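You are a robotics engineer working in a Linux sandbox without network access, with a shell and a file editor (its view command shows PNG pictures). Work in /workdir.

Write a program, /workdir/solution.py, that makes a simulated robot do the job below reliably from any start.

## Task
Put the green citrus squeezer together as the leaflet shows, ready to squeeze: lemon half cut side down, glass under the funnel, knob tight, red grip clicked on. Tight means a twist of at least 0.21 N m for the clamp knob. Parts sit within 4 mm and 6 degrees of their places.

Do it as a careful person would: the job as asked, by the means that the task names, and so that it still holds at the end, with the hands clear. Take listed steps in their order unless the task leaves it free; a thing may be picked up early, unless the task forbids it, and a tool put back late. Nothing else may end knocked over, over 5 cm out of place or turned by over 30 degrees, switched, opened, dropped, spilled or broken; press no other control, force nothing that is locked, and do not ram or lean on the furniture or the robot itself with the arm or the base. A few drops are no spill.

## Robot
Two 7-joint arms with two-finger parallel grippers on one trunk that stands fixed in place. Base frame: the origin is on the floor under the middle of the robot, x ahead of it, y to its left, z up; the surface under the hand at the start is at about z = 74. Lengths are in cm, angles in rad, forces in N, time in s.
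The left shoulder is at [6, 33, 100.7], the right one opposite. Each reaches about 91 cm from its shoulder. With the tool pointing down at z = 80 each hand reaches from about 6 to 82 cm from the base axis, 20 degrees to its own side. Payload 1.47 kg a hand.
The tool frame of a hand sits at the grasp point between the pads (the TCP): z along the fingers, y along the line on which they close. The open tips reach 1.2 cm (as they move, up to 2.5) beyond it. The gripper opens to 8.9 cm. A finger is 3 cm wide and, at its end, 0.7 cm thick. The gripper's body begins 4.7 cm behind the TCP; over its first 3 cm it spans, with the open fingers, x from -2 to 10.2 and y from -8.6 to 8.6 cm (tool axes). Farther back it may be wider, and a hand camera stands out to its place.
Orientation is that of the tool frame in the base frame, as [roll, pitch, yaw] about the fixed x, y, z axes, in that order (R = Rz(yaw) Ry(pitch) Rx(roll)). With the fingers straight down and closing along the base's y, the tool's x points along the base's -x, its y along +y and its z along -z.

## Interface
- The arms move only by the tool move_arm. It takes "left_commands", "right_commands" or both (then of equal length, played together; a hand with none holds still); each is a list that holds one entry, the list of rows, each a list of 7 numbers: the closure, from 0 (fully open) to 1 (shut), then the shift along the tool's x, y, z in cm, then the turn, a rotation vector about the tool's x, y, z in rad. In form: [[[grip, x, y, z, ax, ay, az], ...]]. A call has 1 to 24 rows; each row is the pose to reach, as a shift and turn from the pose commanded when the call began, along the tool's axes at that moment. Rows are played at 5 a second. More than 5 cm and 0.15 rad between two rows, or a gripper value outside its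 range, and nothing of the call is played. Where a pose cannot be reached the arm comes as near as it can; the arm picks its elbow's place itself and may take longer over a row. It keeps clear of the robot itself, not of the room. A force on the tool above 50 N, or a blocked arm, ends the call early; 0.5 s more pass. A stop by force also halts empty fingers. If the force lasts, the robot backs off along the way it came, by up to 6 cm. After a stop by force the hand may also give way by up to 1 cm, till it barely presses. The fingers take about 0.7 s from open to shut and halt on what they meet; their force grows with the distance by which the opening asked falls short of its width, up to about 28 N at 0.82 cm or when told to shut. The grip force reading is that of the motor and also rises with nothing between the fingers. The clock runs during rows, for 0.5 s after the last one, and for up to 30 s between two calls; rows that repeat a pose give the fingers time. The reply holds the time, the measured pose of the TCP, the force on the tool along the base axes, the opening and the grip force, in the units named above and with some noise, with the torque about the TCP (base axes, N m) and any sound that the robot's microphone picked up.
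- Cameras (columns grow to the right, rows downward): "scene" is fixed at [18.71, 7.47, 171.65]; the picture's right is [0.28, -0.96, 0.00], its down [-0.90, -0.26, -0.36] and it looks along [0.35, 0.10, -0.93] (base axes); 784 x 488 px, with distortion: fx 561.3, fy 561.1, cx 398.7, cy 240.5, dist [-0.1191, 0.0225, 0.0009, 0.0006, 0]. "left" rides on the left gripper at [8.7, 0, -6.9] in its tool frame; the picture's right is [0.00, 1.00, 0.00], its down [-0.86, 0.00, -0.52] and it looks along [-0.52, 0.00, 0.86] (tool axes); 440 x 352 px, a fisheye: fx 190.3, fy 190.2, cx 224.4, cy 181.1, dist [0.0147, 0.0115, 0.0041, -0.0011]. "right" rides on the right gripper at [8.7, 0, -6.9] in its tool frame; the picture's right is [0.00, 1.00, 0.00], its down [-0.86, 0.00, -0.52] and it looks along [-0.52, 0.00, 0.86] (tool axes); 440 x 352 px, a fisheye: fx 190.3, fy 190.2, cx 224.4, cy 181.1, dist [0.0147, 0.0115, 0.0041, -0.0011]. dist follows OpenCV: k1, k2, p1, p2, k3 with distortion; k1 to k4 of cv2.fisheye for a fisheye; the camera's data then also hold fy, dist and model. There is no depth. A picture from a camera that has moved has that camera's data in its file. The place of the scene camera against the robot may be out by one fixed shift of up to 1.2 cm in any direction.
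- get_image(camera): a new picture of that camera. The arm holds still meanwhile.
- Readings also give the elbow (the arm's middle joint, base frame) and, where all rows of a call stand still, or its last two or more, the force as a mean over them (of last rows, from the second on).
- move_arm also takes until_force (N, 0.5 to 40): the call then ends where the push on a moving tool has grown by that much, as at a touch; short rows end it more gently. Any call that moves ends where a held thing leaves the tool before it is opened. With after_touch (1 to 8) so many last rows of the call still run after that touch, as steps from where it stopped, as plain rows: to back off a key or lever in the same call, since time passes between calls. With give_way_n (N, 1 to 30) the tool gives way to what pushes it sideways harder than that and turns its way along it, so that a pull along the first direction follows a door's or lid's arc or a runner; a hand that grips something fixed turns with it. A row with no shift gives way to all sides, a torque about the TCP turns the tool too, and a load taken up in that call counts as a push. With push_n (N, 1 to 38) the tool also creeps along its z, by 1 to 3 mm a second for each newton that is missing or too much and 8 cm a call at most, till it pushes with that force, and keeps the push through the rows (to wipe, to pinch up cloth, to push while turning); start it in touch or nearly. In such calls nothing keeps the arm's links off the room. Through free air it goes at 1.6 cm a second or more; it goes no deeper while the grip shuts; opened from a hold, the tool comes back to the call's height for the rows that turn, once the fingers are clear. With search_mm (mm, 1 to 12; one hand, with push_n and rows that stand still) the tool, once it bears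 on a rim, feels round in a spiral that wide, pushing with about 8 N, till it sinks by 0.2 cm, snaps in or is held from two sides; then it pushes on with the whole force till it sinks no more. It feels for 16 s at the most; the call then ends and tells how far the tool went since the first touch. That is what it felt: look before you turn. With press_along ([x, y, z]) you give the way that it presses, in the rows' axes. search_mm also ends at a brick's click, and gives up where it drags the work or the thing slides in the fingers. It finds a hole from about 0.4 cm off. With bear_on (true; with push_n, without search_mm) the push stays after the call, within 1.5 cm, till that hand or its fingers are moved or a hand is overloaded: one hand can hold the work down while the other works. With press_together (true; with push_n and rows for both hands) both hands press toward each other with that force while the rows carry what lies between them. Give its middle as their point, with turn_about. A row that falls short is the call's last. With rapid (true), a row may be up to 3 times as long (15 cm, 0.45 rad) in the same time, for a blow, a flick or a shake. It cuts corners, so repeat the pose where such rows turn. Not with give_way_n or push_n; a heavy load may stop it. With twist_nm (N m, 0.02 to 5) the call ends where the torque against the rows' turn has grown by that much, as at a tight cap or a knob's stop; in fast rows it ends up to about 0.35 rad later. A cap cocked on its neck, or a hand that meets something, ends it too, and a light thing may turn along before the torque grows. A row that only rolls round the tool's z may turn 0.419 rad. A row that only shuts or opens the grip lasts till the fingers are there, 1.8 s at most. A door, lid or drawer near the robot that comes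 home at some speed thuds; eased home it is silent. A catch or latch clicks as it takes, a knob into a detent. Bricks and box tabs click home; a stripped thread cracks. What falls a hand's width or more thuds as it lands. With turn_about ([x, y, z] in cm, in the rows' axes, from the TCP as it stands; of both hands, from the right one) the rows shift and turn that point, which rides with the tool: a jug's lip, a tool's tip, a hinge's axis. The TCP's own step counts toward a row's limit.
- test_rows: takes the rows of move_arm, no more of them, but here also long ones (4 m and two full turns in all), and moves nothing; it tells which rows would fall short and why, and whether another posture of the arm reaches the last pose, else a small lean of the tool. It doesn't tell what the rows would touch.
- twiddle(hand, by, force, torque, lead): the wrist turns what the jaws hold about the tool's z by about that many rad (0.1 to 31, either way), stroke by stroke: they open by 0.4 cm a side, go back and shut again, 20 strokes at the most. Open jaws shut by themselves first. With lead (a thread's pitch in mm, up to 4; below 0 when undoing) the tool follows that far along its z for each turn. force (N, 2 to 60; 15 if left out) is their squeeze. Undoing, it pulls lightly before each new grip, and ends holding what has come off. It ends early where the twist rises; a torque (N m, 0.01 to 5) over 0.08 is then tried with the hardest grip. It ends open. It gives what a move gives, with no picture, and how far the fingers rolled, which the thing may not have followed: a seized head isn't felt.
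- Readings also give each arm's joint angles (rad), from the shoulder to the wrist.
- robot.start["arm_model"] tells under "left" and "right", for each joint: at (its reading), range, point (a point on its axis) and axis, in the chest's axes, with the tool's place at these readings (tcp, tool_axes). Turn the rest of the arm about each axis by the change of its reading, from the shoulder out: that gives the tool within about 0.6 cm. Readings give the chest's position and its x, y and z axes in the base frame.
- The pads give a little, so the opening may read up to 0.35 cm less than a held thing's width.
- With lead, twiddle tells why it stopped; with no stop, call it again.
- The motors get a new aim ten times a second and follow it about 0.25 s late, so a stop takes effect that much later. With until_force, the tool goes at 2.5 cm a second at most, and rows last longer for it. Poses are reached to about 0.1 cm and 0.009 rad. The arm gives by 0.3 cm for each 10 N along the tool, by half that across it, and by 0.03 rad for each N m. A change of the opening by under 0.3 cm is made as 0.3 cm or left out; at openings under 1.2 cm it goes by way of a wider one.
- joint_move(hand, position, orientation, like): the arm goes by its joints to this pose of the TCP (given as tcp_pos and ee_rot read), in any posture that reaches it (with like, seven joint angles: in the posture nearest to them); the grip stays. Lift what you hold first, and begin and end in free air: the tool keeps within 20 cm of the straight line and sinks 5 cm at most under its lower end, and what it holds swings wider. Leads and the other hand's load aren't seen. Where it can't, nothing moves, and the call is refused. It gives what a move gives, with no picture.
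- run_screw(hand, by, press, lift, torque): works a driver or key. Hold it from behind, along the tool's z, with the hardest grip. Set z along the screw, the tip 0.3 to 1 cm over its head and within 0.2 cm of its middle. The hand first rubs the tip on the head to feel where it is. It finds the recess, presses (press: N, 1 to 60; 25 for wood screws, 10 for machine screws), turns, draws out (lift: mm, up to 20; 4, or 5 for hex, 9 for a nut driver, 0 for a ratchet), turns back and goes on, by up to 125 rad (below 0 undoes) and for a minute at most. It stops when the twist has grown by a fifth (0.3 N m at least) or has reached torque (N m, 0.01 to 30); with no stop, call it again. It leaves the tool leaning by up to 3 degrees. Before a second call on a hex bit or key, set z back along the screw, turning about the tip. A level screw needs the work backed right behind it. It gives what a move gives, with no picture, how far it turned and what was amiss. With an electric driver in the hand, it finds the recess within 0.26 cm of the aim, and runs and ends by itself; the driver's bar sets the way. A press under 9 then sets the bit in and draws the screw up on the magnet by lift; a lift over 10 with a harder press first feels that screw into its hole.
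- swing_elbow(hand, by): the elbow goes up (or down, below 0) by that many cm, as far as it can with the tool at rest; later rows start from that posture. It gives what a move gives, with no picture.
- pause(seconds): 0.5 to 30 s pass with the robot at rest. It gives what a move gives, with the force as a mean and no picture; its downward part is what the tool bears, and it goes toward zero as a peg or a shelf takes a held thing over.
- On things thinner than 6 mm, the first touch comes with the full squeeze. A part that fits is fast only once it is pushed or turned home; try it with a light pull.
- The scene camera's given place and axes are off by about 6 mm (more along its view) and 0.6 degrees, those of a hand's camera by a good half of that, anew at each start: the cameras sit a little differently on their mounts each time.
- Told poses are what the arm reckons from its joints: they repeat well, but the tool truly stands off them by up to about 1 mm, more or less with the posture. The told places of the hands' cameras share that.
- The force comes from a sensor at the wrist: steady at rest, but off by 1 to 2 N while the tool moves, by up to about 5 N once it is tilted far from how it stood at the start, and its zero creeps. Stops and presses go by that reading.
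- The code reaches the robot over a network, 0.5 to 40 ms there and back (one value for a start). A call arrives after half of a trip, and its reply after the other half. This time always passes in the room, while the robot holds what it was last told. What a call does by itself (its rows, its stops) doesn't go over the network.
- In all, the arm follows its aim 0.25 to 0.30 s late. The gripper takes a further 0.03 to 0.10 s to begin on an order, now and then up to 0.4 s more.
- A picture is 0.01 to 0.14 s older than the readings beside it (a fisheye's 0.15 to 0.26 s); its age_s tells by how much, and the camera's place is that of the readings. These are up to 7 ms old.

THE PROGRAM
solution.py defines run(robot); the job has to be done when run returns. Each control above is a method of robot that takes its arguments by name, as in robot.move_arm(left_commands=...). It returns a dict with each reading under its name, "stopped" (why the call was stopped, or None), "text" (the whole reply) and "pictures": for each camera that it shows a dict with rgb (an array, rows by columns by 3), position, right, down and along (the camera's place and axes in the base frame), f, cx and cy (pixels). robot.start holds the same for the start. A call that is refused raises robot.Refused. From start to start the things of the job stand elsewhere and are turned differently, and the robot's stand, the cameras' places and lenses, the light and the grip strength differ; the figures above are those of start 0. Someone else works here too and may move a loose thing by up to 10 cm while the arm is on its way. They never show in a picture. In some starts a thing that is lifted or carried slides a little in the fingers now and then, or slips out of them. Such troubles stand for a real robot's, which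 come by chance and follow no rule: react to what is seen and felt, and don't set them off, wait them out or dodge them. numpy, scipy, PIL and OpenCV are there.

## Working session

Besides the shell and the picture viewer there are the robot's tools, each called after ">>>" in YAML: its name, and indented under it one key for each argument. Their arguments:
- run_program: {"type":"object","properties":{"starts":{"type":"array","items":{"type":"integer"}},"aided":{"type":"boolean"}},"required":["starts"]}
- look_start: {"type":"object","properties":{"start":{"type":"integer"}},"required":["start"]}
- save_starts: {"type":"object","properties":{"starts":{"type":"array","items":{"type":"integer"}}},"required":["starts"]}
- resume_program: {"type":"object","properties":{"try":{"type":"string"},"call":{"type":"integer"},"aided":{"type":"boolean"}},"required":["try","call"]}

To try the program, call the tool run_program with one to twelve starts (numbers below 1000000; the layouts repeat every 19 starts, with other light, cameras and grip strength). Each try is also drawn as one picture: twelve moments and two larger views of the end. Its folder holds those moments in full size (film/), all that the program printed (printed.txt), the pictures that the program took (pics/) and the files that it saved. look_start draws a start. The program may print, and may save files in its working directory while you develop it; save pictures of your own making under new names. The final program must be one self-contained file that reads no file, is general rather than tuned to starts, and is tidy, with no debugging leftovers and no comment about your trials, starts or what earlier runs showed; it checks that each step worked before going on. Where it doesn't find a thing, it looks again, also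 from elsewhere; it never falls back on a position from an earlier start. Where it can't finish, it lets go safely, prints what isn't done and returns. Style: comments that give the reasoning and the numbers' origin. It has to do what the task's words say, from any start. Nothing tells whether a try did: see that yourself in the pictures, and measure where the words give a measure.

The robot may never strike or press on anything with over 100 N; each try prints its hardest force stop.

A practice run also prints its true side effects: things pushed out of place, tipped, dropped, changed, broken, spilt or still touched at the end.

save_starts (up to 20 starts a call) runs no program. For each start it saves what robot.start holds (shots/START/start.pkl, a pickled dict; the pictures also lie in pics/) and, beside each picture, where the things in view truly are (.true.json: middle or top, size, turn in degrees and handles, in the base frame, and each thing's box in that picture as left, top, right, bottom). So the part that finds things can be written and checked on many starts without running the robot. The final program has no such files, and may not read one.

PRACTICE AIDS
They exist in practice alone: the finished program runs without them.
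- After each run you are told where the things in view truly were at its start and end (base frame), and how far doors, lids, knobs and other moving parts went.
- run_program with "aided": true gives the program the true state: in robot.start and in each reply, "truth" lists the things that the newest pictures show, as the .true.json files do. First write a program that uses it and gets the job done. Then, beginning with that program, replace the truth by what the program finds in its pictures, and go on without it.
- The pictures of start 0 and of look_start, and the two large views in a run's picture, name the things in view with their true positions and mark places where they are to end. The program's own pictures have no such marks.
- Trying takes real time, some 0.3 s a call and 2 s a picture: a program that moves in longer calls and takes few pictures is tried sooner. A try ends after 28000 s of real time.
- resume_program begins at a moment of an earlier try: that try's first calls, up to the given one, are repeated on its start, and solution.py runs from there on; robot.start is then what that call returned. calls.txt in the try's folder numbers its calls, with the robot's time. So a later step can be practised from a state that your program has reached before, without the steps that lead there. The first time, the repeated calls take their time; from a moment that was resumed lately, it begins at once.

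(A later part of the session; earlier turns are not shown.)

```bash
cd /workdir && cat src/45_top.py; cat dev/drv.py
```

```text
# ---------------------------------------------------------------- finding
# A picture is laid out on the table's plane. The table is plain, so whatever
# differs from it there is a thing, and a shape's silhouette tells which.

CELL = 0.25
GRID = np.stack(np.meshgrid(np.arange(24, 100, CELL), np.arange(-56, 76, CELL), TABLE, indexing="ij"), -1)[:, :, 0]


def cell_of(point):
    return np.rint((np.asarray(point)[..., :2] - GRID[0, 0, :2]) / CELL).astype(int)


def grown(mask, cm):
    """The mask made wider by so many cm, or narrower below 0."""
    n = 2 * int(round(abs(cm) / CELL)) + 1
    change = cv2.dilate if cm > 0 else cv2.erode
    return change(mask.astype(np.uint8), cv2.getStructuringElement(cv2.MORPH_ELLIPSE, (n, n))) > 0


def patches(mask, least):
    """The connected parts of a mask that cover more than so many square cm."""
    labels = ndimage.label(mask)[0]
    return [labels == k for k in np.flatnonzero(np.bincount(labels.ravel()) * CELL ** 2 > least) if k]


def cut(image, corner, size):
    """A window of a map, with zeros beyond the map's border."""
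    move = np.float32([[1, 0, -corner[1]], [0, 1, -corner[0]]])
    return cv2.warpAffine(image, move, (int(size[1]), int(size[0])), flags=cv2.INTER_NEAREST)


def ramp(values, none, full):
    return np.clip((values - none) / (full - none), 0, 1).astype(np.float32)


def surface(colour, plain, sample):
    """Follow the light and shade of the surface that the sample cells show: its colour, and where it lies bare."""
    usual = np.median(colour[sample], 0)
    likely = bare = plain & (np.abs(colour - usual) < (0.6, 0.035, 0.05)).all(2)
    for _ in range(3):
        weight = bare.astype(np.float32)[..., None]
        ground = cv2.GaussianBlur(colour * weight, (0, 0), 8) + 0.002 * usual
        ground /= cv2.GaussianBlur(weight, (0, 0), 8)[..., None] + 0.002
        bare = likely & (np.abs(colour - ground) < (0.08, 0.02, 0.03)).all(2)
    return ground, bare


def paints(contrast, rough):
    """How well each cell fits each colour. The contrasts are logarithms; shadows darken the table by up to 0.3."""
    light, red, yellow = contrast.transpose(2, 0, 1)
    maps = dict(green=ramp(red, -0.09, -0.16), red=ramp(red, 0.2, 0.36), yellow=ramp(yellow, 0.2, 0.45))
    grey = 1 - np.max(list(maps.values()), 0)
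    maps["odd"] = np.max([ramp(light, -0.28, -0.45), ramp(light, 0.08, 0.16), ramp(red, -0.007, -0.016),
                          ramp(yellow, -0.014, -0.03), ramp(rough, 10, 18), 1 - grey], 0)
    maps["black"] = grey * ramp(light, -0.5, -0.78)
    maps["steel"] = grey * maps["odd"] * (1 - 0.4 * ramp(light, -0.8, -1.1))
    maps["clear"] = grey * ramp(red, -0.005, -0.013) * ramp(light, -0.45, -0.25) * ramp(yellow, -0.07, -0.04)
    return maps


class TopView:
    def __init__(self, picture):
        self.picture, self.eye = picture, picture.frame[:3, 3]
        uv, coarse = picture.project(GRID), GRID[::4, ::4]
        covered = picture.hidden(coarse.reshape(-1, 3), picture.loads).reshape(coarse.shape[:2])
        # Pixels per cm along the line of sight, where they are fewest.
        self.sharpness = np.float32(picture.data["f"] * (self.eye[2] - TABLE) / ((GRID - self.eye) ** 2).sum(2)).clip(0, 9)
        self.seen = picture.inside(uv, 6) & (self.sharpness > 2.2) & ~grown(covered.repeat(4, 0).repeat(4, 1), 1)
        self.open = self.seen
        smooth, dx, dy = picture.slopes
        rgb = picture.sample(smooth, uv) + 10
        r, g, b = np.log(rgb).transpose(2, 0, 1)
        colour = cv2.GaussianBlur(np.dstack([(r + g + b) / 3, r - g, g - b]), (0, 0), 0.8)
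        rough = cv2.blur(picture.sample(np.sqrt((dx * dx + dy * dy).mean(2)), uv) / rgb.mean(2), (3, 3))
        # The work table is what most of the ground ahead of the robot shows.
        ahead = self.seen & (np.abs(GRID[..., :2] - (60, 20)) < (18, 42)).all(2)
        ahead = ahead if ahead.any() else ~ahead
        rough /= np.percentile(rough[ahead], 35) + 1e-6
        plain = self.seen & (rough < 2.2)
        ground, bare = surface(colour, plain, ahead & (rough < 2.2))
        # Its edge is a line that parts it from a floor of much the same colour, which shows only near the robot.
        self.table = np.zeros(self.seen.shape, bool)
        for cells in patches(grown(bare, -0.25), 100):
            self.table |= cells & (GRID[cells][:, 0].max() > 50)
        # A part may also stand on the paler table that joins it on the right.
        paler = plain & (colour[..., 0] > ground[..., 0] - 0.1) & (colour[..., 2] < ground[..., 2] - 0.06)
        for cells in sorted(patches(paler, 100), key=np.sum)[-1:]:
            if GRID[cells][:, 1].mean() < 0:
                pale = surface(colour, plain & ~bare, cells)[0]
                nearer = ndimage.distance_transform_edt(~cells) < ndimage.distance_transform_edt(~self.table | cells)
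                ground = np.where(nearer[..., None], pale, ground)
                self.table |= cells
        self.paints = {name: np.uint8(255 * paint) for name, paint in paints(colour - ground, rough).items()}

    def silhouette(self, shape, at):
        """The corner cell of a window round the shape, and the cells in it that the shape covers."""
        points = apply(at, shape.beads)
        reach = (self.eye[2] - TABLE) / np.maximum(self.eye[2] - points[:, 2:], 0.2 * (self.eye[2] - TABLE))
        cells = cell_of(self.eye + (points - self.eye) * reach)
        corner = np.clip(cells.min(0) - 9, 0, np.array(GRID.shape[:2]) - 1)
        end = np.maximum(cells.max(0) + 9, corner + 1)
        window, back = GRID[corner[0]:end[0], corner[1]:end[1]], inv(at)
        mask = shape.hides(apply(back, window.reshape(-1, 3)), apply(back, self.eye), 0)
        return corner, mask.reshape(window.shape[:2])

    def explain(self, things, top):
        """Leave open only that part of the table's top which these things don't account for."""
        covered = np.zeros(self.seen.shape, bool)
        for thing in things:
            if thing.carrier is None and thing.kind != "other":
                (i, j), mask = self.silhouette(thing.shape if thing.kind != "glass" else SILHOUETTES["glass"], thing.pose)
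                covered[i:i + mask.shape[0], j:j + mask.shape[1]] |= mask
        self.open = self.seen & top & ~grown(covered, 0.75)
        return self

    def worth(self, point, cells):
        """How good a view of this place these cells give, in pixels per cm."""
        return cut(self.sharpness * cells, cell_of(point) - 12, (25, 25)).mean()

    def overlap(self, kind, at, reach):
        """For each shift within reach (cells): the right colour inside the silhouette, its area, that colour round it."""
        corner, mask = self.silhouette(SILHOUETTES[kind], at)
        size = np.array(mask.shape) + 2 * reach
        seen = cut(self.open.view(np.uint8), corner - reach, size).astype(np.float32)
        paint = cut(self.paints[PAINT.get(kind, "steel")], corner - reach, size) * seen / 255
        rim = 0.3 * (grown(mask, 0.5) & ~mask) + (grown(mask, 1.75) & ~grown(mask, 0.5))
        # What can't be seen counts a little against the shape, so that it isn't found behind things.
        return [cv2.matchTemplate(image, np.float32(cells), cv2.TM_CCORR)
                for image, cells in ((paint, mask), (0.1 + 0.9 * seen, mask), (paint, rim))]


def table_top(views):
    """The cells of the tables, which stand square to the robot; one view alone may take some floor for table."""
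    top = np.zeros(GRID.shape[:2], bool)
    agreed = np.sum([v.table for v in views], 0) > 0.4 * np.sum([v.seen for v in views], 0)
    for cells in patches(grown(agreed, -0.25), 150):
        columns = np.flatnonzero(cells.any(0))
        front = int(np.percentile(cells.argmax(0)[columns], 25))
        top[front:np.flatnonzero(cells.any(1))[-1], columns[0]:columns[-1]] = True
    return top


class Spot:
    """A patch of the table where something unexplained stands; slack is how far from its middle that may be."""

    def __init__(self, cells, maps, slack=1.5):
        self.cells, self.maps, self.slack, self.points = cells, maps, slack, GRID[cells]
        self.colours = {name: paint[cells].sum() * CELL ** 2 for name, paint in maps.items()}
        self.middle = (self.points.min(0) + self.points.max(0)) / 2
        self.radius = np.linalg.norm(self.points - self.middle, axis=1).max()
        self.depths = CELL * ndimage.distance_transform_edt(cells)[cells]
        self.solid = self.depths.max() > 1.15  # thinner spots are shadows and the table's edge

    def pieces(self):
        """A wide spot is several things run together: pieces the size of the rod, round its thickest places."""
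        left, pieces = self.depths * (self.radius > 5), []
        while left.max() > 0.45 and len(pieces) < 8:
            middle = self.points[left.argmax()]
            pieces.append(Spot(self.cells & (np.linalg.norm(GRID - middle, axis=2) < 6), self.maps, 4))
            left = left * (np.linalg.norm(self.points - middle, axis=1) > 5)
        return pieces


def spots(views, known):
    """Patches that most views see covered: seen from elsewhere, a thing covers other table, but the same foot."""
    top = table_top(views)
    weights = [v.sharpness ** 2 * v.explain(known, top).open for v in views]
    total = 255 * (sum(weights) + 1e-3)
    mean = {name: sum(w * v.paints[name] for w, v in zip(weights, views)) / total for name in views[0].paints}
    return [Spot(cells, mean) for cells in patches(grown(grown(grown(mean["odd"] > 0.55, -0.25), 0.75), -0.5), 2)]


def placings(kind, spot, rest):
    """The ways in which a part may rest like that with its middle on a spot, and the step in yaw between them."""
    period = np.pi / 4 if kind == "knob" and on_end(rest) else np.pi if kind in (*LENGTHS, "rod") else 2 * np.pi
    count = 1 if spins(kind, rest) else int(np.ceil(period / (0.21 if kind == "rod" else 0.4)))
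    poses = [yawed(k * period / count, TABLE * EZ) @ rest for k in range(count)]
    return [shifted(at, (spot.middle - apply(at, SILHOUETTES[kind].ball[0])) * (1, 1, 0)) for at in poses], period / count


def likeness(kind, at, views, reach):
    """The best overlap (0 to 1) of silhouette and colour within reach cm of the pose, and the pose that has it."""
    cells = int(reach / CELL)
    inside, area, round_it = np.sum([v.overlap(kind, at, cells) for v in views], 0)
    score = inside / (area + 1) * inside / (inside + round_it + 1)
    best = np.unravel_index(score.argmax(), score.shape)
    return float(score[best]), shifted(at, np.r_[(np.array(best) - cells) * CELL, 0])


def spun(kind, at, angle):
    """A resting part turned about the upright through its middle."""
    return turned_about(at, apply(at, SILHOUETTES[kind].ball[0]), EZ * angle)


def fit(kind, rest, spot, views, known):
    """The part that would explain a spot best, and how well: the overlap of its silhouette times its edges' support."""
    size = SILHOUETTES[kind].ball[1]
    if spot.colours[PAINT.get(kind, "steel")] < 0.15 * size ** 2 or spot.radius < (0.8 if kind == "rod" else 0.35) * size:
        return 0.0, None
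    worths = np.array([v.worth(spot.middle, v.open) for v in views])
    views = [views[i] for i in np.argsort(-worths)[:4] if worths[i] >= 0.5 * worths.max()]
    pictures = [v.picture for v in views]
    reach = min(abs(spot.radius - size) + spot.slack, 8)
    poses, step = placings(kind, spot, rest)
    rough = sorted((likeness(kind, at, views[:2], reach) for at in poses), key=lambda r: -r[0])
    found = [(0.0, None)]
    for at in [at for score, at in rough[:3] if score > max(0.3, 0.85 * rough[0][0])]:
        turns = (0,) if spins(kind, rest) else np.arange(-2, 3) * step / 5
        thing = Thing(kind, max((likeness(kind, spun(kind, at, a), views, 1) for a in turns), key=lambda r: r[0])[1])
        if kind == "rod":
            edges = rod_ends(thing, pictures)
        else:
            edges = measure(on_table(thing, 0.3, step / 4), pictures, known)
        found.append((edges * likeness(kind, thing.pose, views, 0.25)[0], thing))
    return max(found, key=lambda f: f[0])


def rod_ends(rod, pictures):
    """Slide the rod, and turn it end for end, to where its middle line changes at its ends and at the collar's.

    Its long edges are of no use: the polished steel mirrors the table. Returns how clear the changes are (0 to 1).
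    """
    along = np.arange(-25, 10 * ROD_LENGTH + 26) / 10
    strip = np.stack(np.meshgrid((0.0,), (-0.25, 0, 0.25), along, indexing="ij"), -1)[0]
    strip[..., 0] -= 0.35  # the top of the rod
    change = np.zeros(len(along))
    for picture in pictures:
        colour = np.log(picture.sample(picture.slopes[0], picture.project(apply(rod.pose, strip))) + 10)
        step = np.linalg.norm(ndimage.gaussian_filter1d(colour, 2, axis=1, order=1), axis=2).mean(0)
        change += step / (step + 3 * np.median(step) + 1e-6) / len(pictures)
    marks = np.array([0, ROD_STUB, ROD_COLLAR, ROD_LENGTH])
    clear, slide, turned = max((np.interp(slide + (ROD_LENGTH - marks if turned else marks), along, change).mean(), slide, turned)
                               for slide in np.arange(-10, 11) / 10 for turned in (False, True))
    rod.pose = shifted(rod.pose, slide * rod.pose[:3, 2] * (1, 1, 0))
    rod.pose = spun("rod", rod.pose, np.pi * turned)
    return clear


def identify(kinds, places, views, known, dropped):
    """Share the spots out among the wanted kinds so that the fits are best in sum; returns (score, thing) pairs."""
    fits = {}
    for kind in set(kinds):
        ways = rests(kind)[:None if dropped else 1]
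        fits[kind] = [max((fit(kind, rest, spot, views, known) for rest in ways), key=lambda f: f[0]) for spot in places]
    table = np.array([[score for score, _ in fits[kind]] for kind in kinds]).reshape(len(kinds), len(places))
    shared = [fits[kinds[i]][j] for i, j in zip(*linear_sum_assignment(-table ** 2)) if table[i, j] > 0]
    found = []
    for score, thing in sorted(shared, key=lambda f: -f[0]):
        if all(np.linalg.norm((thing.middle - t.middle)[:2]) > 2.5 for _, t in found):  # two spots, one thing
            found.append((score, thing))
    return found


def hole_vote(part, pictures, others):
    """Above 0 where the pictures show the part's hole at the end where its pose has it, below 0 where at the other."""
    ring, vote = np.array([heading(a) for a in np.arange(8) * np.pi / 4]), 0.0
    for picture, (z, outward) in product(pictures, ((0, -1), (LENGTHS[part.kind], 1))):
        points = apply(part.pose, np.stack([0.25 * ring, 0.88 * ring]) + z * EZ)
        ray, uv = picture.frame[:3, 3] - points.mean((0, 1)), picture.project(points)
        sharpness = picture.data["f"] * outward * (part.pose[:3, 2] @ ray) / (ray @ ray)
        hidden = picture.hidden(points.reshape(-1, 3), [t for t in others if t is not part]).any()
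        if sharpness > 1.5 and picture.inside(uv).all() and not hidden:
            middle, wall = np.median(picture.sample(picture.slopes[0], uv)[..., 0], 1)
            vote += outward * sharpness ** 2 * (middle / (wall + 1) - 0.77)  # a hole has 0.3 to 0.7 of the wall's light
    return vote


def face(part, pictures, others):
    """Turn the pose of grip or knob end for end if its hole says so; tells whether it did."""
    wrong = hole_vote(part, pictures, others) < 0
    if wrong:
        part.pose = part.pose @ end_for_end(part.kind)
    return wrong


def find_parts(kinds, views, known, dropped):
    """The scores of the parts that are found, by part.

    Once a part is accounted for, one close beside it has a spot of its own; in the last round spots are cut up.
    """
    found, left = {}, list(kinds)
    for cut_up in (False, False, True):
        places = spots(views, known + list(found)) if left else []
        places = [piece for spot in places for piece in spot.pieces()] if cut_up else places
        for score, part in identify(left, places, views, known + list(found), dropped):
            if score > (0.3 if cut_up else 0.25) * CLEARNESS[part.kind]:
                found[part] = score
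                left.remove(part.kind)
    return found


def clutter(views, known):
    """Whatever else stands about, as heaps that are the higher the wider they are."""
    heaps, skins = Shape(), cKDTree(np.vstack([apply(t.pose, t.shape.skin)[:, :2] for t in known]))
    for spot in spots(views, known):
        if spot.solid and np.median(skins.query(spot.points[:, :2])[0]) > 2:  # nearer than that it is a thing's shadow
            heaps.skin = np.vstack([heaps.skin, spot.points + np.minimum(1 + 3.4 * spot.depths, 11)[:, None] * EZ])
    heaps.points = np.zeros((1, 3))
    return Thing("other", np.eye(4), shape=heaps)


def find_stand(views, shape=SHAPES["stand"]):
    """The stand as the newest view that shows it well has it. One view alone needs no calibration.

    Parts on the stand cover half its green foot, so the colour only proposes places and the edges decide.
    """
    for view in views[::-1]:
        found = [(0.0, None)]
        for spot in (s for s in spots([view], []) if s.colours["green"] > 25):
            poses, step = placings("stand", spot, np.eye(4))
            rough = sorted((likeness("stand", at, [view], 8) for at in poses), key=lambda r: -r[0])
            for _, at in rough[:8]:
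                stand = Thing("stand", at, shape=shape)
                for shift, turn in ((0.8, step / 3), (0.3, step / 8)):
                    edges = measure(on_table(stand, shift, turn), [view.picture], [])
                if likeness("stand", stand.pose, [view], 0.25)[0] > 0.7 * rough[0][0] > 0.15:
                    found.append((edges, stand))
        score, stand = max(found, key=lambda f: f[0])
        if score > 0.48:
            return Thing("stand", stand.pose)
    return None


def find_leaflet(views):
    """The leaflet's foot is a straight line of 42 cm, with table before it and at its ends, and none behind it."""
    table = grown(np.any([v.table for v in views], 0), 0.75)
    covered = np.float32(np.any([v.seen for v in views], 0) * np.where(table, -1, 1))
    x, y = np.meshgrid(np.arange(-56, 57) * CELL, np.arange(-112, 113) * CELL, indexing="ij")
    found = []
    for yaw in np.radians(np.arange(-20, 21, 2)):
        deep, wide = x * np.cos(yaw) + y * np.sin(yaw), np.abs(y * np.cos(yaw) - x * np.sin(yaw))
        zones = ((deep > 0) & (deep < 7) & (wide < 21), (deep < 0) & (deep > -3) & (wide < 21),
                 (deep > 0) & (deep < 4) & (wide > 21) & (wide < 26))
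        pattern = sum(share * zone / zone.sum() for share, zone in zip((0.5, -0.3, -0.2), zones))
        score = cv2.filter2D(covered, -1, np.float32(pattern), borderType=cv2.BORDER_CONSTANT)
        best = np.unravel_index(score.argmax(), score.shape)
        found.append((score[best], yaw, *GRID[best][:2]))
    score, yaw, x, y = max(found)
    if score < 0.55:
        return None
    leaflet = Thing("leaflet", yawed(yaw, (x, y, TABLE)))
    measure(on_table(leaflet, 0.5, 0.015), [v.picture for v in views], [])
    return leaflet
from rec import *
import traceback,os
Picture.taken=0
def fmt(x):
    if isinstance(x,np.ndarray) and x.shape==(4,4): return '['+' '.join('%.2f'%v for v in x[:3,3])+' | '+' '.join('%.1f'%v for v in np.degrees(rotvec(x[:3,:3])))+']'
    if isinstance(x,np.ndarray) and x.ndim: return '['+' '.join('%.2f'%v for v in x.ravel())+']'
    if isinstance(x,(float,np.floating,np.ndarray)): return '%.2f'%x
    return str(x)
class Dev(Job):
    tag=''
    def note(s,*w):
        with open('notes.txt','a') as f: print(f'{s.robot.n:4d} p{Picture.taken:<3d} {s.reply["clock"]:6.0f}',*map(fmt,w),file=f)
        if w[0] in('TROUBLE','SLID'): print(s.robot.n,s.tag,*[fmt(x)[:60] for x in w[1:]])
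    def do(s,c,**a):
        r=super().do(c,**a)
        ex={k:v for k,v in r.items() if not k.startswith(('left_','right_','chest')) and k not in('text','pictures','truth','clock','arm_model') and v and 'joints allow' not in k}
        if ex: s.note('     >>',c,str(ex)[:260])
        return r
    def snap(s,n):
        p=super().snap(n); p.number=Picture.taken=Picture.taken+1; e=entry(s,p,s.tag); e['fix']={h:s.cameras[h].fix for h in HANDS}; e['n']=p.number; e['call']=s.robot.n
        with open('pics.pkl','ab') as f: pickle.dump(e,f)
        return p
    def true(s,th):
        at=th.pose if th.carrier is None else s.tool(th.carrier)@th.pose
        m=apply(at,th.shape.ball[0]); c=[t for t in s.robot.truth or [] if NAMES.get(t['name'])==th.kind]
        if c:
            t=min(c,key=lambda t:np.linalg.norm(np.array(t['centre'])-m)); return f"true-mine {fmt(np.array(t['centre'])-m)} yaw {t['yaw']} tilt {t['tilt']}"
        return ''
    def check_hold(s,part,p):
        try: super().check_hold(part,p)
        finally: s.note('      ',s.true(part))
    def check_part(s,part,p):
        try: super().check_part(part,p)
        finally: s.note('      ',s.true(part))
    def check_seated(s,part,p):
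        try: return super().check_seated(part,p)
        finally: s.note('      ',s.true(part),'| stand',s.true(s.stand))
    def reach_for(s,part,ways):
        w=super().reach_for(part,ways); h,g=w.hand,w.grasp; T=s.tool(h); s.note('reach',part.kind,h,GRASPS[part.kind].index(g),len(ways),T[:3,3],'tilt',np.degrees(np.arccos(-T[2,2])),'cost',w.cost); return w
    def save(s,k):
        r=s.robot; s.robot=None; rep=s.reply; s.reply={a:b for a,b in rep.items() if a!='pictures'}; s.n=r.n; s.taken=Picture.taken
        sh=[(t,t.shape) for t in s.things if t.kind in SHAPES]
        for t,_ in sh: t.shape=None
        pickle.dump(s,open(f'state_{k}.pkl','wb')); s.robot=r; s.reply=rep
        for t,x in sh: t.shape=x
        s.note('== state',k,'call',r.n,'cpu',round(time.process_time()))
def resume(robot,state):
    j=pickle.load(open(state,'rb')); j.robot=Counter(robot,j.n); j.reply=robot.start; Picture.taken=j.taken; j.grasp=None; j.__dict__.setdefault('reseated',[]); j.__dict__.setdefault('tight',False); j.__dict__.setdefault('vain_searches',0)
    for t in j.things: t.shape=t.shape or SHAPES[t.kind]
    return j
def go(robot,state=None,upto=12):
    j=resume(robot,state) if state else Dev(Counter(robot))
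    pickle.dump({k:v for k,v in robot.start.items() if k!='pictures'},open('start.pkl','wb'))
    try:
        if not state:
            j.tag='survey'; j.survey(); j.note('found',*[t.kind for t in j.things]); j.save(0)
        for k in range(len(j.fitted),upto):
            j.tag=f'{k}{STEPS[k][0]}'; j.advance(); j.save(k+1)
        j.withdraw()
        print('DONE' if not j.undone() else j.undone()[:2],j.reply['clock'],'cpu',round(time.process_time()))
    except Stuck as e: print('STUCK',j.tag,j.robot.n,e); j.withdraw()
    except Exception: print('CRASH',j.tag,j.robot.n,traceback.format_exc()[-700:])
def pics(run):
    d=f'/workdir/runs/{run}/'
    class R: start=pickle.load(open(d+'start.pkl','rb'))
    b=Mover(R); P={}
    with open(d+'pics.pkl','rb') as f:
        while True:
            try: e=pickle.load(f)
            except EOFError: break
            b.reply=e['read']; cam=Camera(e['cam']); cam.fix=e['fix'].get(e['cam'],np.eye(4))
            p=Picture(e['pic'],cam,{h:b.tool(h) for h in HANDS},{h:b.gap(h) for h in HANDS},{h:b.whole_arm(h) for h in HANDS})
            p.tag=e['tag']; p.truth=e['truth']; p.read=e['read']; p.things=[Thing(*t) for t in e['things']]; p.loads=[t for t in p.things if t.carrier]; p.call=e['call']; P[e['n']]=p
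    return b,P
class Dropper(Dev):
    drops=()
    def do(s,c,**a):
        if c=='move_arm':
            for h in HANDS:
                rows=a.get(h+'_commands'); p=s.load(h)
                if rows and p and p.kind in s.drops and len(rows[0])>=10 and 'until_force' not in a:
                    s.drops.remove(p.kind); rows=rows[0]; k=int(s.rng.integers(3,min(12,len(rows)-3)))
                    a[h+'_commands']=[[r if i<k else [max(0,1-(s.grasp.width+0.8)/FULL_GAP)]+r[1:] for i,r in enumerate(rows[:k+2])]]
                    r=super().do(c,**a); s.note('DROP',p.kind,k,s.tool(h)[:3,3]); s.reply[h+'_gripper_force']=0; return r
        return super().do(c,**a)
    def truth_of(s,kind):
        return [(t['centre'],t['yaw'],t['tilt']) for t in s.robot.truth or [] if NAMES.get(t['name'])==kind]
def drop_test(robot,kinds):
    j=Dropper(Counter(robot)); j.drops=list(kinds); j.rng=np.random.default_rng(int(time.time()*1e3)%10000)
    pickle.dump({k:v for k,v in robot.start.items() if k!='pictures'},open('start.pkl','wb'))
    j.tag='survey'; j.survey(); j.note('found',*[t.kind for t in j.things]); j.save(0)
    for n,kind in enumerate(kinds):
        j.tag='drop '+kind
        try:
            part=[t for t in j.loose if t.kind==kind][0]
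            host,place=[(h,p) for k,h,p in STEPS if k==kind][0]
            step=Step(part,j.stand,place if host=='stand' else pose((CUP_AXIS,0,11.65)))
            j.fetch(step); h=part.carrier
            cost=j.seat_costs(step,h,[inv(part.pose)],j.grasp.width)[0]
            j.travel(h,[step.tool_at(step.lead+1.5,step.turns[i],inv(part.pose)) for i in np.argsort(cost)[:3]])
            j.set_down(part); print(kind,'not dropped')
        except Slipped:
            at=part.middle; ps=list(j.closer_views([at],30)); tr=j.truth_of(kind)
            j.note('LANDED',kind,at,tr); print(kind,round(at[2]-74),[(t[0][2],t[2]) for t in tr],end='; ')
            j.things.remove(part); j.see_clutter(ps+list(j.overviews()))
        except Exception as e: print(kind,'ERR',repr(e)[:60],end='; ')
    j.withdraw()
```

```bash
cd /workdir && cat src/20_shape.py src/40_vision.py
```

```text
# ---------------------------------------------------------------- shapes
# A shape is a set of outlines that show as edges in a picture, convex solids
# that tell which of them are hidden from a given eye, and points on its skin
# that the arm has to keep clear of.

EDGE_STEP = 0.22  # about four pixels in a close-up
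SKIN_STEP = 0.45  # finer than a fingertip is thick


def frustum_planes(r0, z0, r1, z1, sides=24):
    a = np.arange(sides) * 2 * np.pi / sides
    slope = (r1 - r0) / (z1 - z0)
    side = np.c_[np.cos(a), np.sin(a), np.full(sides, -slope), np.full(sides, r0 - slope * z0)]
    return side / np.hypot(1, slope)


def prism_planes(outline):
    p = np.asarray(outline, float)
    d = unit(np.roll(p, -1, 0) - p)
    n = np.c_[d[:, 1], -d[:, 0]]
    return np.c_[n, np.zeros(len(p)), (n * p).sum(1)]


def capped(planes, z0, z1):
    return np.vstack([planes, [0, 0, -1, -z0], [0, 0, 1, z1]])


def rectangle(x0, x1, y0, y1):
    return [(x0, y0), (x1, y0), (x1, y1), (x0, y1)]


def square(half):
    return rectangle(-half, half, -half, half)


def polygon(radius, corners, phase=0.0):
    return [tuple(radius * heading(phase + k * 2 * np.pi / corners)[:2]) for k in range(corners)]


def ray_span(planes, points, rays, shrink):
    """Where each ray (0 at its point, 1 at the eye) enters and leaves a convex solid."""
    planes = np.float32(planes)
    room = planes[:, 3:] - np.float32(shrink) - planes[:, :3] @ np.float32(points.T)
    rate = planes[:, :3] @ np.float32(rays.T) + np.float32(1e-12)
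    t = room / rate
    return np.where(rate < 0, t, -9).max(0), np.where(rate > 0, t, 9).min(0)


class Shape:
    def __init__(self, step=EDGE_STEP, skin_step=SKIN_STEP):
        self.step, self.skin_step = step, skin_step
        self.points, self.tangents, self.weights = np.zeros((0, 3)), np.zeros((0, 3)), np.zeros(0)
        self.smooth, self.solids, self.skin = [], [], np.zeros((0, 3))
        self.frame = np.eye(4)

    def at(self, frame):
        """What is added from here on is given in this frame."""
        self.frame = frame
        return self

    def _edge(self, points, tangents, weight):
        self.points = np.vstack([self.points, apply(self.frame, points)])
        self.tangents = np.vstack([self.tangents, unit(tangents) @ self.frame[:3, :3].T])
        self.weights = np.r_[self.weights, np.full(len(points), weight)]
        return self

    def circle(self, r, z, weight=1.0):
        n = max(12, int(2 * np.pi * r / self.step))
        c, s = np.cos(np.arange(n) * 2 * np.pi / n), np.sin(np.arange(n) * 2 * np.pi / n)
        return self._edge(np.c_[r * c, r * s, np.full(n, z)], np.c_[-s, c, np.zeros(n)], weight)

    def line(self, a, b, weight=1.0, trim=0.0):
        a, b = np.array(a, float), np.array(b, float)
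        a, b = a + trim * unit(b - a), b - trim * unit(b - a)
        n = max(1, int(np.linalg.norm(b - a) / self.step))
        return self._edge(a + (b - a) * (np.arange(n)[:, None] + 0.5) / n, np.tile(b - a, (n, 1)), weight)

    def loop(self, outline, z, weight=1.0, trim=0.0):
        for a, b in zip(outline, list(outline[1:]) + [outline[0]]):
            self.line((*a, z), (*b, z), weight, trim)
        return self

    def solid(self, planes, bore=None):
        def placed(p):
            n = p[:, :3] @ self.frame[:3, :3].T
            return np.c_[n, p[:, 3] + n @ self.frame[:3, 3]]
        self.solids.append((placed(planes), None if bore is None else placed(bore)))
        return self

    def _spaced(self, a, b):
        return np.linspace(a, b, 2 + int(np.linalg.norm(np.subtract(b, a)) / self.skin_step))

    def lathe(self, profile, bore=None, weight=1.0, opaque=True):
        """A convex body of revolution from (radius, z) pairs, rising; it shows its silhouette."""
        rows, planes, rings = [], [], [(profile[-1][0] / 2, profile[-1][1])] if bore is None else []
        for (r0, z0), (r1, z1) in zip(profile, profile[1:]):
            length = np.hypot(r1 - r0, z1 - z0)
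            n = max(1, int(length / self.step))
            for f in (np.arange(n) + 0.5) / n:
                rows.append((r0 + f * (r1 - r0), z0 + f * (z1 - z0), (z1 - z0) / length, (r0 - r1) / length))
            planes.append(frustum_planes(r0, z0, r1, z1, 24 if max(r0, r1) > 1.3 else 12))
            rings.extend(self._spaced((r0, z0), (r1, z1)))
        for r, z in rings:
            a = self._spaced(0, 2 * np.pi * r)[1:] / r
            self.skin = np.vstack([self.skin, apply(self.frame, np.c_[r * np.cos(a), r * np.sin(a), 0 * a + z])])
        if weight:
            self.smooth.append((self.frame, np.array(rows), weight))
        return self.solid(capped(np.vstack(planes), profile[0][1], profile[-1][1]), bore) if opaque else self

    def block(self, outline, z0, z1, bore=None, weight=1.0, trim=0.3, inset=0.0):
        """A prism; its upright edges are drawn in by inset where they are rounded."""
        corners = np.array(outline, float)
        if weight:
            self.loop(outline, z1, weight, trim).loop(outline, z0, weight / 2, trim)
            for p in corners - inset * np.sign(corners - corners.mean(0)):
                self.line((*p, z0), (*p, z1), weight / 2, trim)
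        sides = prism_planes(outline)
        wall = np.vstack([self._spaced(a, b)[1:] for a, b in zip(corners, np.roll(corners, -1, 0))])
        (x0, y0), (x1, y1) = corners.min(0), corners.max(0)
        top = np.array([(x, y, z1) for x in self._spaced(x0, x1) for y in self._spaced(y0, y1)])
        skin = [top[(top @ sides[:, :3].T < sides[:, 3]).all(1)]]
        skin += [np.c_[wall, np.full(len(wall), z)] for z in self._spaced(z0, z1)]
        self.skin = np.vstack([self.skin, apply(self.frame, np.vstack(skin))])
        return self.solid(capped(sides, z0, z1), bore)

    def covered_by(self, parts):
        """A copy whose edges are also hidden by other shapes, given with their poses in this one's frame."""
        copy = Shape(self.step)
        copy.points, copy.tangents, copy.weights, copy.smooth = self.points, self.tangents, self.weights, self.smooth
        for shape, at in [(self, np.eye(4))] + parts:
            copy.at(at).skin = np.vstack([copy.skin, apply(at, shape.skin)])
            for planes, bore in shape.solids:
                copy.solid(planes, bore)
        return copy

    @cached_property
    def ball(self):
        """Middle and radius of a ball that holds the shape."""
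        points = np.vstack([self.skin, self.points])
        middle = (points.min(0) + points.max(0)) / 2
        return middle, np.linalg.norm(points - middle, axis=1).max()

    @cached_property
    def beads(self):
        """A few skin points, about 1.2 cm apart, that stand for the shape while it is carried."""
        return self.skin[np.unique(np.round(self.skin / 1.2), axis=0, return_index=True)[1]]

    def hides(self, points, eye, shrink=0.04):
        """Which points the solids hide; a shrink below 0 makes the solids fatter."""
        middle, radius = self.ball
        rays = eye - points
        t = np.clip(((middle - points) * rays).sum(1) / (rays * rays).sum(1), 0, 1)
        near = np.flatnonzero(np.linalg.norm(points + t[:, None] * rays - middle, axis=1) < radius + 0.5)
        hidden = np.zeros(len(points), bool)
        for planes, bore in self.solids if len(near) else ():
            t0, t1 = ray_span(planes, points[near], rays[near], shrink)
            t0, t1 = np.maximum(t0, 0), np.minimum(t1, 1)
            hit = t0 < t1
            if bore is not None:
                b0, b1 = ray_span(bore, points[near], rays[near], -shrink)
                hit &= ~((b0 <= t0) & (b1 >= t1))
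            hidden[near[hit]] = True
        return hidden

    def outline(self, eye):
        """Points, tangents and weights of the edges that an eye (in the shape's frame) sees."""
        P, T, W = [self.points], [self.tangents], [self.weights]
        for frame, rows, weight in self.smooth:
            e = apply(inv(frame), eye)
            r, z, nr, nz = rows.T
            cos = (r * nr + (z - e[2]) * nz) / (np.hypot(e[0], e[1]) * nr + 1e-9)
            ok = np.abs(cos) < 0.995
            for side in (-1, 1):
                a = np.arctan2(e[1], e[0]) + side * np.arccos(np.clip(cos, -1, 1))
                p = np.c_[r * np.cos(a), r * np.sin(a), z]
                t = unit(np.cross(np.c_[nr * np.cos(a), nr * np.sin(a), nz], p - e))
                P.append(apply(frame, p))
                T.append(t @ frame[:3, :3].T)
                W.append(weight * ok)
        P, T, W = np.vstack(P), np.vstack(T), np.concatenate(W)
        keep = (W > 0) & ~self.hides(P, eye)
        return P[keep], T[keep], W[keep]


# ---------------------------------------------------------------- seeing
# A thing is measured by laying its outline over pictures and moving it until
# the outline sits on the pictures' edges.

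class Camera:
    def __init__(self, name):
        self.name = name
        self.fix = np.eye(4)  # where the camera truly sits, seen from its told pose


class Picture:
    def __init__(self, data, camera, tools, gaps, arms):
        self.camera, self.data, self.gaps, self.arms = camera, data, dict(gaps), arms
        axes = np.array([data["right"], data["down"], data["along"]]).T
        self.told = pose(data["position"], Rotation.from_matrix(axes).as_matrix())
        self.tools = {**tools, camera.name: self.told @ inv(CAMERA_MOUNT)}
        self.rgb, self.loads = np.asarray(data["rgb"]), []

    @property
    def frame(self):
        return self.told @ self.camera.fix

    @property
    @lru_cache(10)
    def slopes(self):
        """The smoothed picture and its change per pixel along the columns and the rows."""
        smooth = cv2.GaussianBlur(self.rgb.astype(np.float32), (0, 0), 0.6)
        return smooth, cv2.Scharr(smooth, -1, 1, 0) / 32, cv2.Scharr(smooth, -1, 0, 1) / 32

    def pixels(self, c):
        """Pixels of points given in the camera's own axes, by OpenCV's fisheye model."""
        d, r = self.data, np.hypot(c[..., 0], c[..., 1]) + 1e-9
        t = np.arctan2(r, c[..., 2])
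        scale = t * np.polyval([*d["dist"][3::-1], 1], np.minimum(t * t, 2)) / r
        return np.stack([d["f"] * c[..., 0] * scale + d["cx"], d["fy"] * c[..., 1] * scale + d["cy"]], -1)

    def project(self, points):
        return self.pixels(apply(inv(self.frame), points))

    def inside(self, uv, border=3):
        rows, columns = self.rgb.shape[:2]
        framed = (np.abs(uv - (columns / 2, rows / 2)) < (columns / 2 - border, rows / 2 - border)).all(-1)
        radius = np.linalg.norm(uv - (self.data["cx"], self.data["cy"]), axis=-1)
        return framed & (radius < 1.12 * self.data["f"] - border)  # the lens lights a circle only

    def placed(self, thing):
        return thing.pose if thing.carrier is None else self.tools[thing.carrier] @ thing.pose

    def hidden(self, points, things=(), fingers=True):
        """Which points (base frame) lie behind other things or behind the robot."""
        eye = self.frame[:3, 3]
        covers = [(t.shape, self.placed(t)) for t in things]
        if fingers:
            covers += [(hand_shape(round(self.gaps[h], 1)), self.tools[h]) for h in HANDS]
        out = np.zeros(len(points), bool)
        for shape, at in covers:
            back = inv(at)
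            out |= shape.hides(apply(back, points), apply(back, eye), -0.06)
        for middle, radius in ((b[:3], b[3]) for b in self.arms[other(self.camera.name)] if b[3] > 2):
            rays = eye - points
            t = np.clip(((middle - points) * rays).sum(1) / (rays * rays).sum(1), 0, 1)
            out |= np.linalg.norm(points + t[:, None] * rays - middle, axis=1) < radius
        return out

    def sample(self, image, uv):
        uv = uv.astype(np.float32)
        return cv2.remap(image, uv[..., 0], uv[..., 1], cv2.INTER_LINEAR, borderMode=cv2.BORDER_REPLICATE)

    def edges_across(self, uv, normals, reach):
        """Edges met along each normal: offsets in half pixels, their quality (0 to 1) and their exact offsets."""
        steps = np.arange(-np.ceil(reach) - 2, np.ceil(reach) + 2.1, 0.5)
        tangents = np.c_[-normals[:, 1], normals[:, 0]]
        line = uv[:, None] + steps[:, None] * normals[:, None]
        smooth, dx, dy = (sum(self.sample(image, line + k * tangents[:, None]) for k in (-1.3, 0, 1.3)) / 3
                          for image in self.slopes)
        nx, ny = normals.T[:, :, None, None]
        across, along = np.linalg.norm(dx * nx + dy * ny, axis=2), np.linalg.norm(dy * nx - dx * ny, axis=2)
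        before, after = np.roll(across, 1, 1), np.roll(across, -1, 1)
        peak = (across > before) & (across >= after)
        peak[:, [0, -1]] = False
        # An edge counts by its contrast over the grain, by running the right way,
        # and less beside a stronger one, where sharpening draws a false edge.
        quality = across ** 2 / (across ** 2 + (1.5 + 0.015 * smooth.mean(2)) ** 2)
        quality *= (across ** 2 / (across ** 2 + along ** 2 + 1e-6)) ** 2
        quality *= np.sqrt(across / (ndimage.maximum_filter1d(across, 11, axis=1) + 1e-6))
        exact = steps + 0.25 * np.clip((before - after) / (before - 2 * across + after - 1e-6), -2, 2)
        return steps, quality * peak, exact


class Sighting:
    """The visible outline of one thing in one picture, and how it moves with the thing and the camera."""

    def __init__(self, thing, picture, others):
        self.thing, self.picture = thing, picture
        at = picture.placed(thing)
        points, tangents, weights = thing.shape.outline(apply(inv(at), picture.frame[:3, 3]))
        world = apply(at, points)
        uv = picture.project(world)
        run = (picture.project(world + 0.01 * tangents @ at[:3, :3].T) - uv) / 0.01
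        keep = picture.inside(uv) & ~picture.hidden(world, [t for t in others if t is not thing], thing.kind != "hand")
        self.points, self.uv = points[keep], uv[keep]
        self.normals = unit(np.c_[-run[keep, 1], run[keep, 0]])
        # Points that crowd within two pixels of each other share their evidence.
        self.weights = weights[keep] * np.minimum(1, np.linalg.norm(run[keep], axis=1) * thing.shape.step / 2)

    def linearised(self, pivot):
        """Pixels now, and their change along the normals with a small move of the thing (about pivot) and the camera."""
        picture, thing = self.picture, self.thing
        view = inv(picture.frame) @ picture.placed(thing) @ inv(thing.pose) @ pivot
        local = apply(inv(pivot) @ thing.pose, self.points)
        c = apply(view, local)
        uv = picture.pixels(c)
        rate = np.stack([((picture.pixels(c + 1e-3 * e) - uv) * self.normals).sum(1) / 1e-3 for e in np.eye(3)], 1)
        turned = rate @ view[:3, :3]
        return uv, np.c_[turned, np.cross(local, turned)], -np.c_[rate, np.cross(c, rate)]


class Unknown:
    """A thing whose pose is in doubt by sigma (three shifts, three turns) along the axes of pivot."""

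    def __init__(self, thing, sigma, pivot=None):
        self.thing, self.start = thing, thing.pose.copy()
        self.sigma = np.maximum(np.array(sigma, float), 1e-5)
        self.pivot = pose(thing.middle) if pivot is None else pivot
        self.x = np.zeros(6)

    def move(self, by):
        self.x = self.x + by
        self.thing.pose = self.pivot @ pose(self.x[:3], self.x[3:]) @ inv(self.pivot) @ self.start

    @property
    def moved_pivot(self):
        return self.pivot @ pose(self.x[:3])


def sightings(thing, pictures, others):
    found = [Sighting(thing, picture, others) for picture in pictures
             if thing.kind != "hand" or picture.camera.name == thing.carrier]
    return [s for s in found if len(s.points) >= 6]


def support(thing, pictures, others, tolerance=0.8):
    """The share of the visible outline that lies on edges, and how much outline is visible."""
    hit = total = 0.0
    for s in sightings(thing, pictures, others):
        _, quality, exact = s.picture.edges_across(s.uv, s.normals, 2)
        hit += s.weights @ (quality * np.exp(-0.5 * (exact / tolerance) ** 2)).max(1)
        total += s.weights.sum()
    return hit / (total + 1e-6), total


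def hunt(unknown, pictures, others, scale=1.0):
    """Try many poses within the doubt and take the one whose outline meets most edges."""
    sigma, tables = unknown.sigma * scale, []
    for s in sightings(unknown.thing, pictures, others):
        every = slice(None, None, 1 + len(s.points) // 160)
        rate = s.linearised(unknown.moved_pivot)[1][every]
        reach = min(24.0, 2 + 2.2 * np.linalg.norm(rate * sigma, axis=1).max())
        steps, quality, _ = s.picture.edges_across(s.uv[every], s.normals[every], reach)
        tables.append((rate, steps, quality * (s.weights[every] * every.step)[:, None], reach))
    if not tables:
        return
    draws = np.random.default_rng(0).normal(size=(700, 6))
    draws[0] = 0
    seeds = np.zeros((1, 6))
    for spread in (1.1, 0.4, 0.15):
        trials = (seeds[:, None] + draws[:700 // len(seeds)] * sigma * spread).reshape(-1, 6)
        score = np.zeros(len(trials))
        for rate, steps, quality, reach in tables:
            blur = 2 * max(0.7, reach * spread / 12)  # in half pixels
            kernel = np.exp(-0.5 * (np.arange(-int(3 * blur), int(3 * blur) + 1) / blur) ** 2)
            near = ndimage.grey_dilation(np.log(quality + 1e-6), structure=np.log(kernel)[None], mode="nearest")
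            index = np.clip(np.rint((trials @ rate.T - steps[0]) * 2).astype(int), 0, len(steps) - 1)
            score += np.exp(near)[np.arange(len(rate)), index].sum(1)
        score *= 1 - 0.004 * (((trials + unknown.x) / unknown.sigma) ** 2).sum(1)
        seeds = trials[np.argsort(-score)[:7]]
    unknown.move(seeds[0])


def nearest_edges(sighting, uv, width):
    """Offsets to the edges that lie within about width pixels of the outline, and how much each counts."""
    _, quality, exact = sighting.picture.edges_across(uv, sighting.normals, 2 * width)
    liking = quality * np.exp(-0.5 * (exact / width) ** 2)
    return exact[np.arange(len(uv)), liking.argmax(1)], sighting.weights * liking.max(1)


def own_fit(sighting, uv, width):
    """Offsets to where the outline was found in this picture alone; far-off finds count less."""
    offset = ((sighting.uv - uv) * sighting.normals).sum(1)
    return offset, sighting.weights / (1 + np.mean(offset ** 2) / width ** 2) ** 2


def adjust(unknowns, cameras, seen, match, width):
    """One least-squares step for several things at once and for the cameras' mounts; returns their covariance."""
    # The mounts are told to be off by about 3 mm (more along the view) and 0.35 degrees.
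    doubts = [u.sigma for u in unknowns] + [np.array([0.3, 0.3, 0.5, 0.007, 0.007, 0.007])] * len(cameras)
    state = [u.x for u in unknowns] + [np.r_[c.fix[:3, 3], rotvec(c.fix[:3, :3])] for c in cameras]
    normal = np.diag(np.concatenate(doubts) ** -2.0)
    pull = -normal @ np.concatenate(state)
    for i, s in seen:
        uv, rate, by_camera = s.linearised(unknowns[i].moved_pivot)
        offset, weight = match(s, uv, width)
        columns = np.arange(6 * i, 6 * i + 6)
        if s.picture.camera in cameras:
            j = 6 * (len(unknowns) + cameras.index(s.picture.camera))
            columns, rate = np.r_[columns, j:j + 6], np.c_[rate, by_camera]
        normal[np.ix_(columns, columns)] += rate.T @ (rate * weight[:, None])
        pull[columns] += rate.T @ (weight * offset)
    step = np.linalg.solve(normal, pull).reshape(-1, 6)
    for u, by in zip(unknowns, step):
        u.move(by)
    for camera, by in zip(cameras, step[len(unknowns):]):
        camera.fix = camera.fix @ pose(by[:3], by[3:])
    return np.linalg.inv(normal)


def polish(unknowns, pictures, others, cameras=(), widths=(1.6, 1.1, 0.8, 0.7)):
    for k, width in enumerate(widths):
        if k % 2 == 0:
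            seen = [(i, s) for i, u in enumerate(unknowns) for s in sightings(u.thing, pictures, others)]
        covariance = adjust(unknowns, cameras, seen, nearest_edges, width)
    return covariance


def calibrate(unknowns, pictures, others, cameras, doubt):
    """Find each outline in each picture by itself, then move things and mounts until all the finds agree."""
    seen = []
    for (i, u), picture in product(enumerate(unknowns), pictures):
        kept = u.thing.pose
        free = Unknown(u.thing, (doubt, doubt, doubt, 0.015, 0.015, 0.03))
        if sightings(u.thing, [picture], others) and measure(free, [picture], others) > 0.4:
            seen += [(i, s) for s in sightings(u.thing, [picture], others)]
        u.thing.pose = kept
    for width in (12, 6, 3, 2, 1.2, 0.8):
        adjust(unknowns, cameras, seen, own_fit, width)
    polish(unknowns, pictures, others, cameras, (1.3, 1.1, 0.9, 0.8, 0.7, 0.7))


def measure(unknown, pictures, others):
    """Find a thing within its doubt; returns the support for the pose that it then has."""
    hunt(unknown, pictures, others)
    hunt(unknown, pictures, others, 0.3)
    polish([unknown], pictures, others)
    return support(unknown.thing, pictures, others)[0]


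def on_table(thing, shift, turn):
    """The doubt of a thing that rests on the table: the told heights are good to about 1 mm."""
    return Unknown(thing, (shift, shift, 0.04, 0, 0, 0 if spins(thing.kind, thing.pose) else turn))


def open_fingers(hand):
    """The open fingers as a landmark: they tie a camera's mount to its tool."""
    fingers = Thing("hand", np.eye(4), hand, hand_shape(round(FULL_GAP, 1)))
    return Unknown(fingers, (0.04, 0.02, 0.04, 0, 0, 0), np.eye(4))
```

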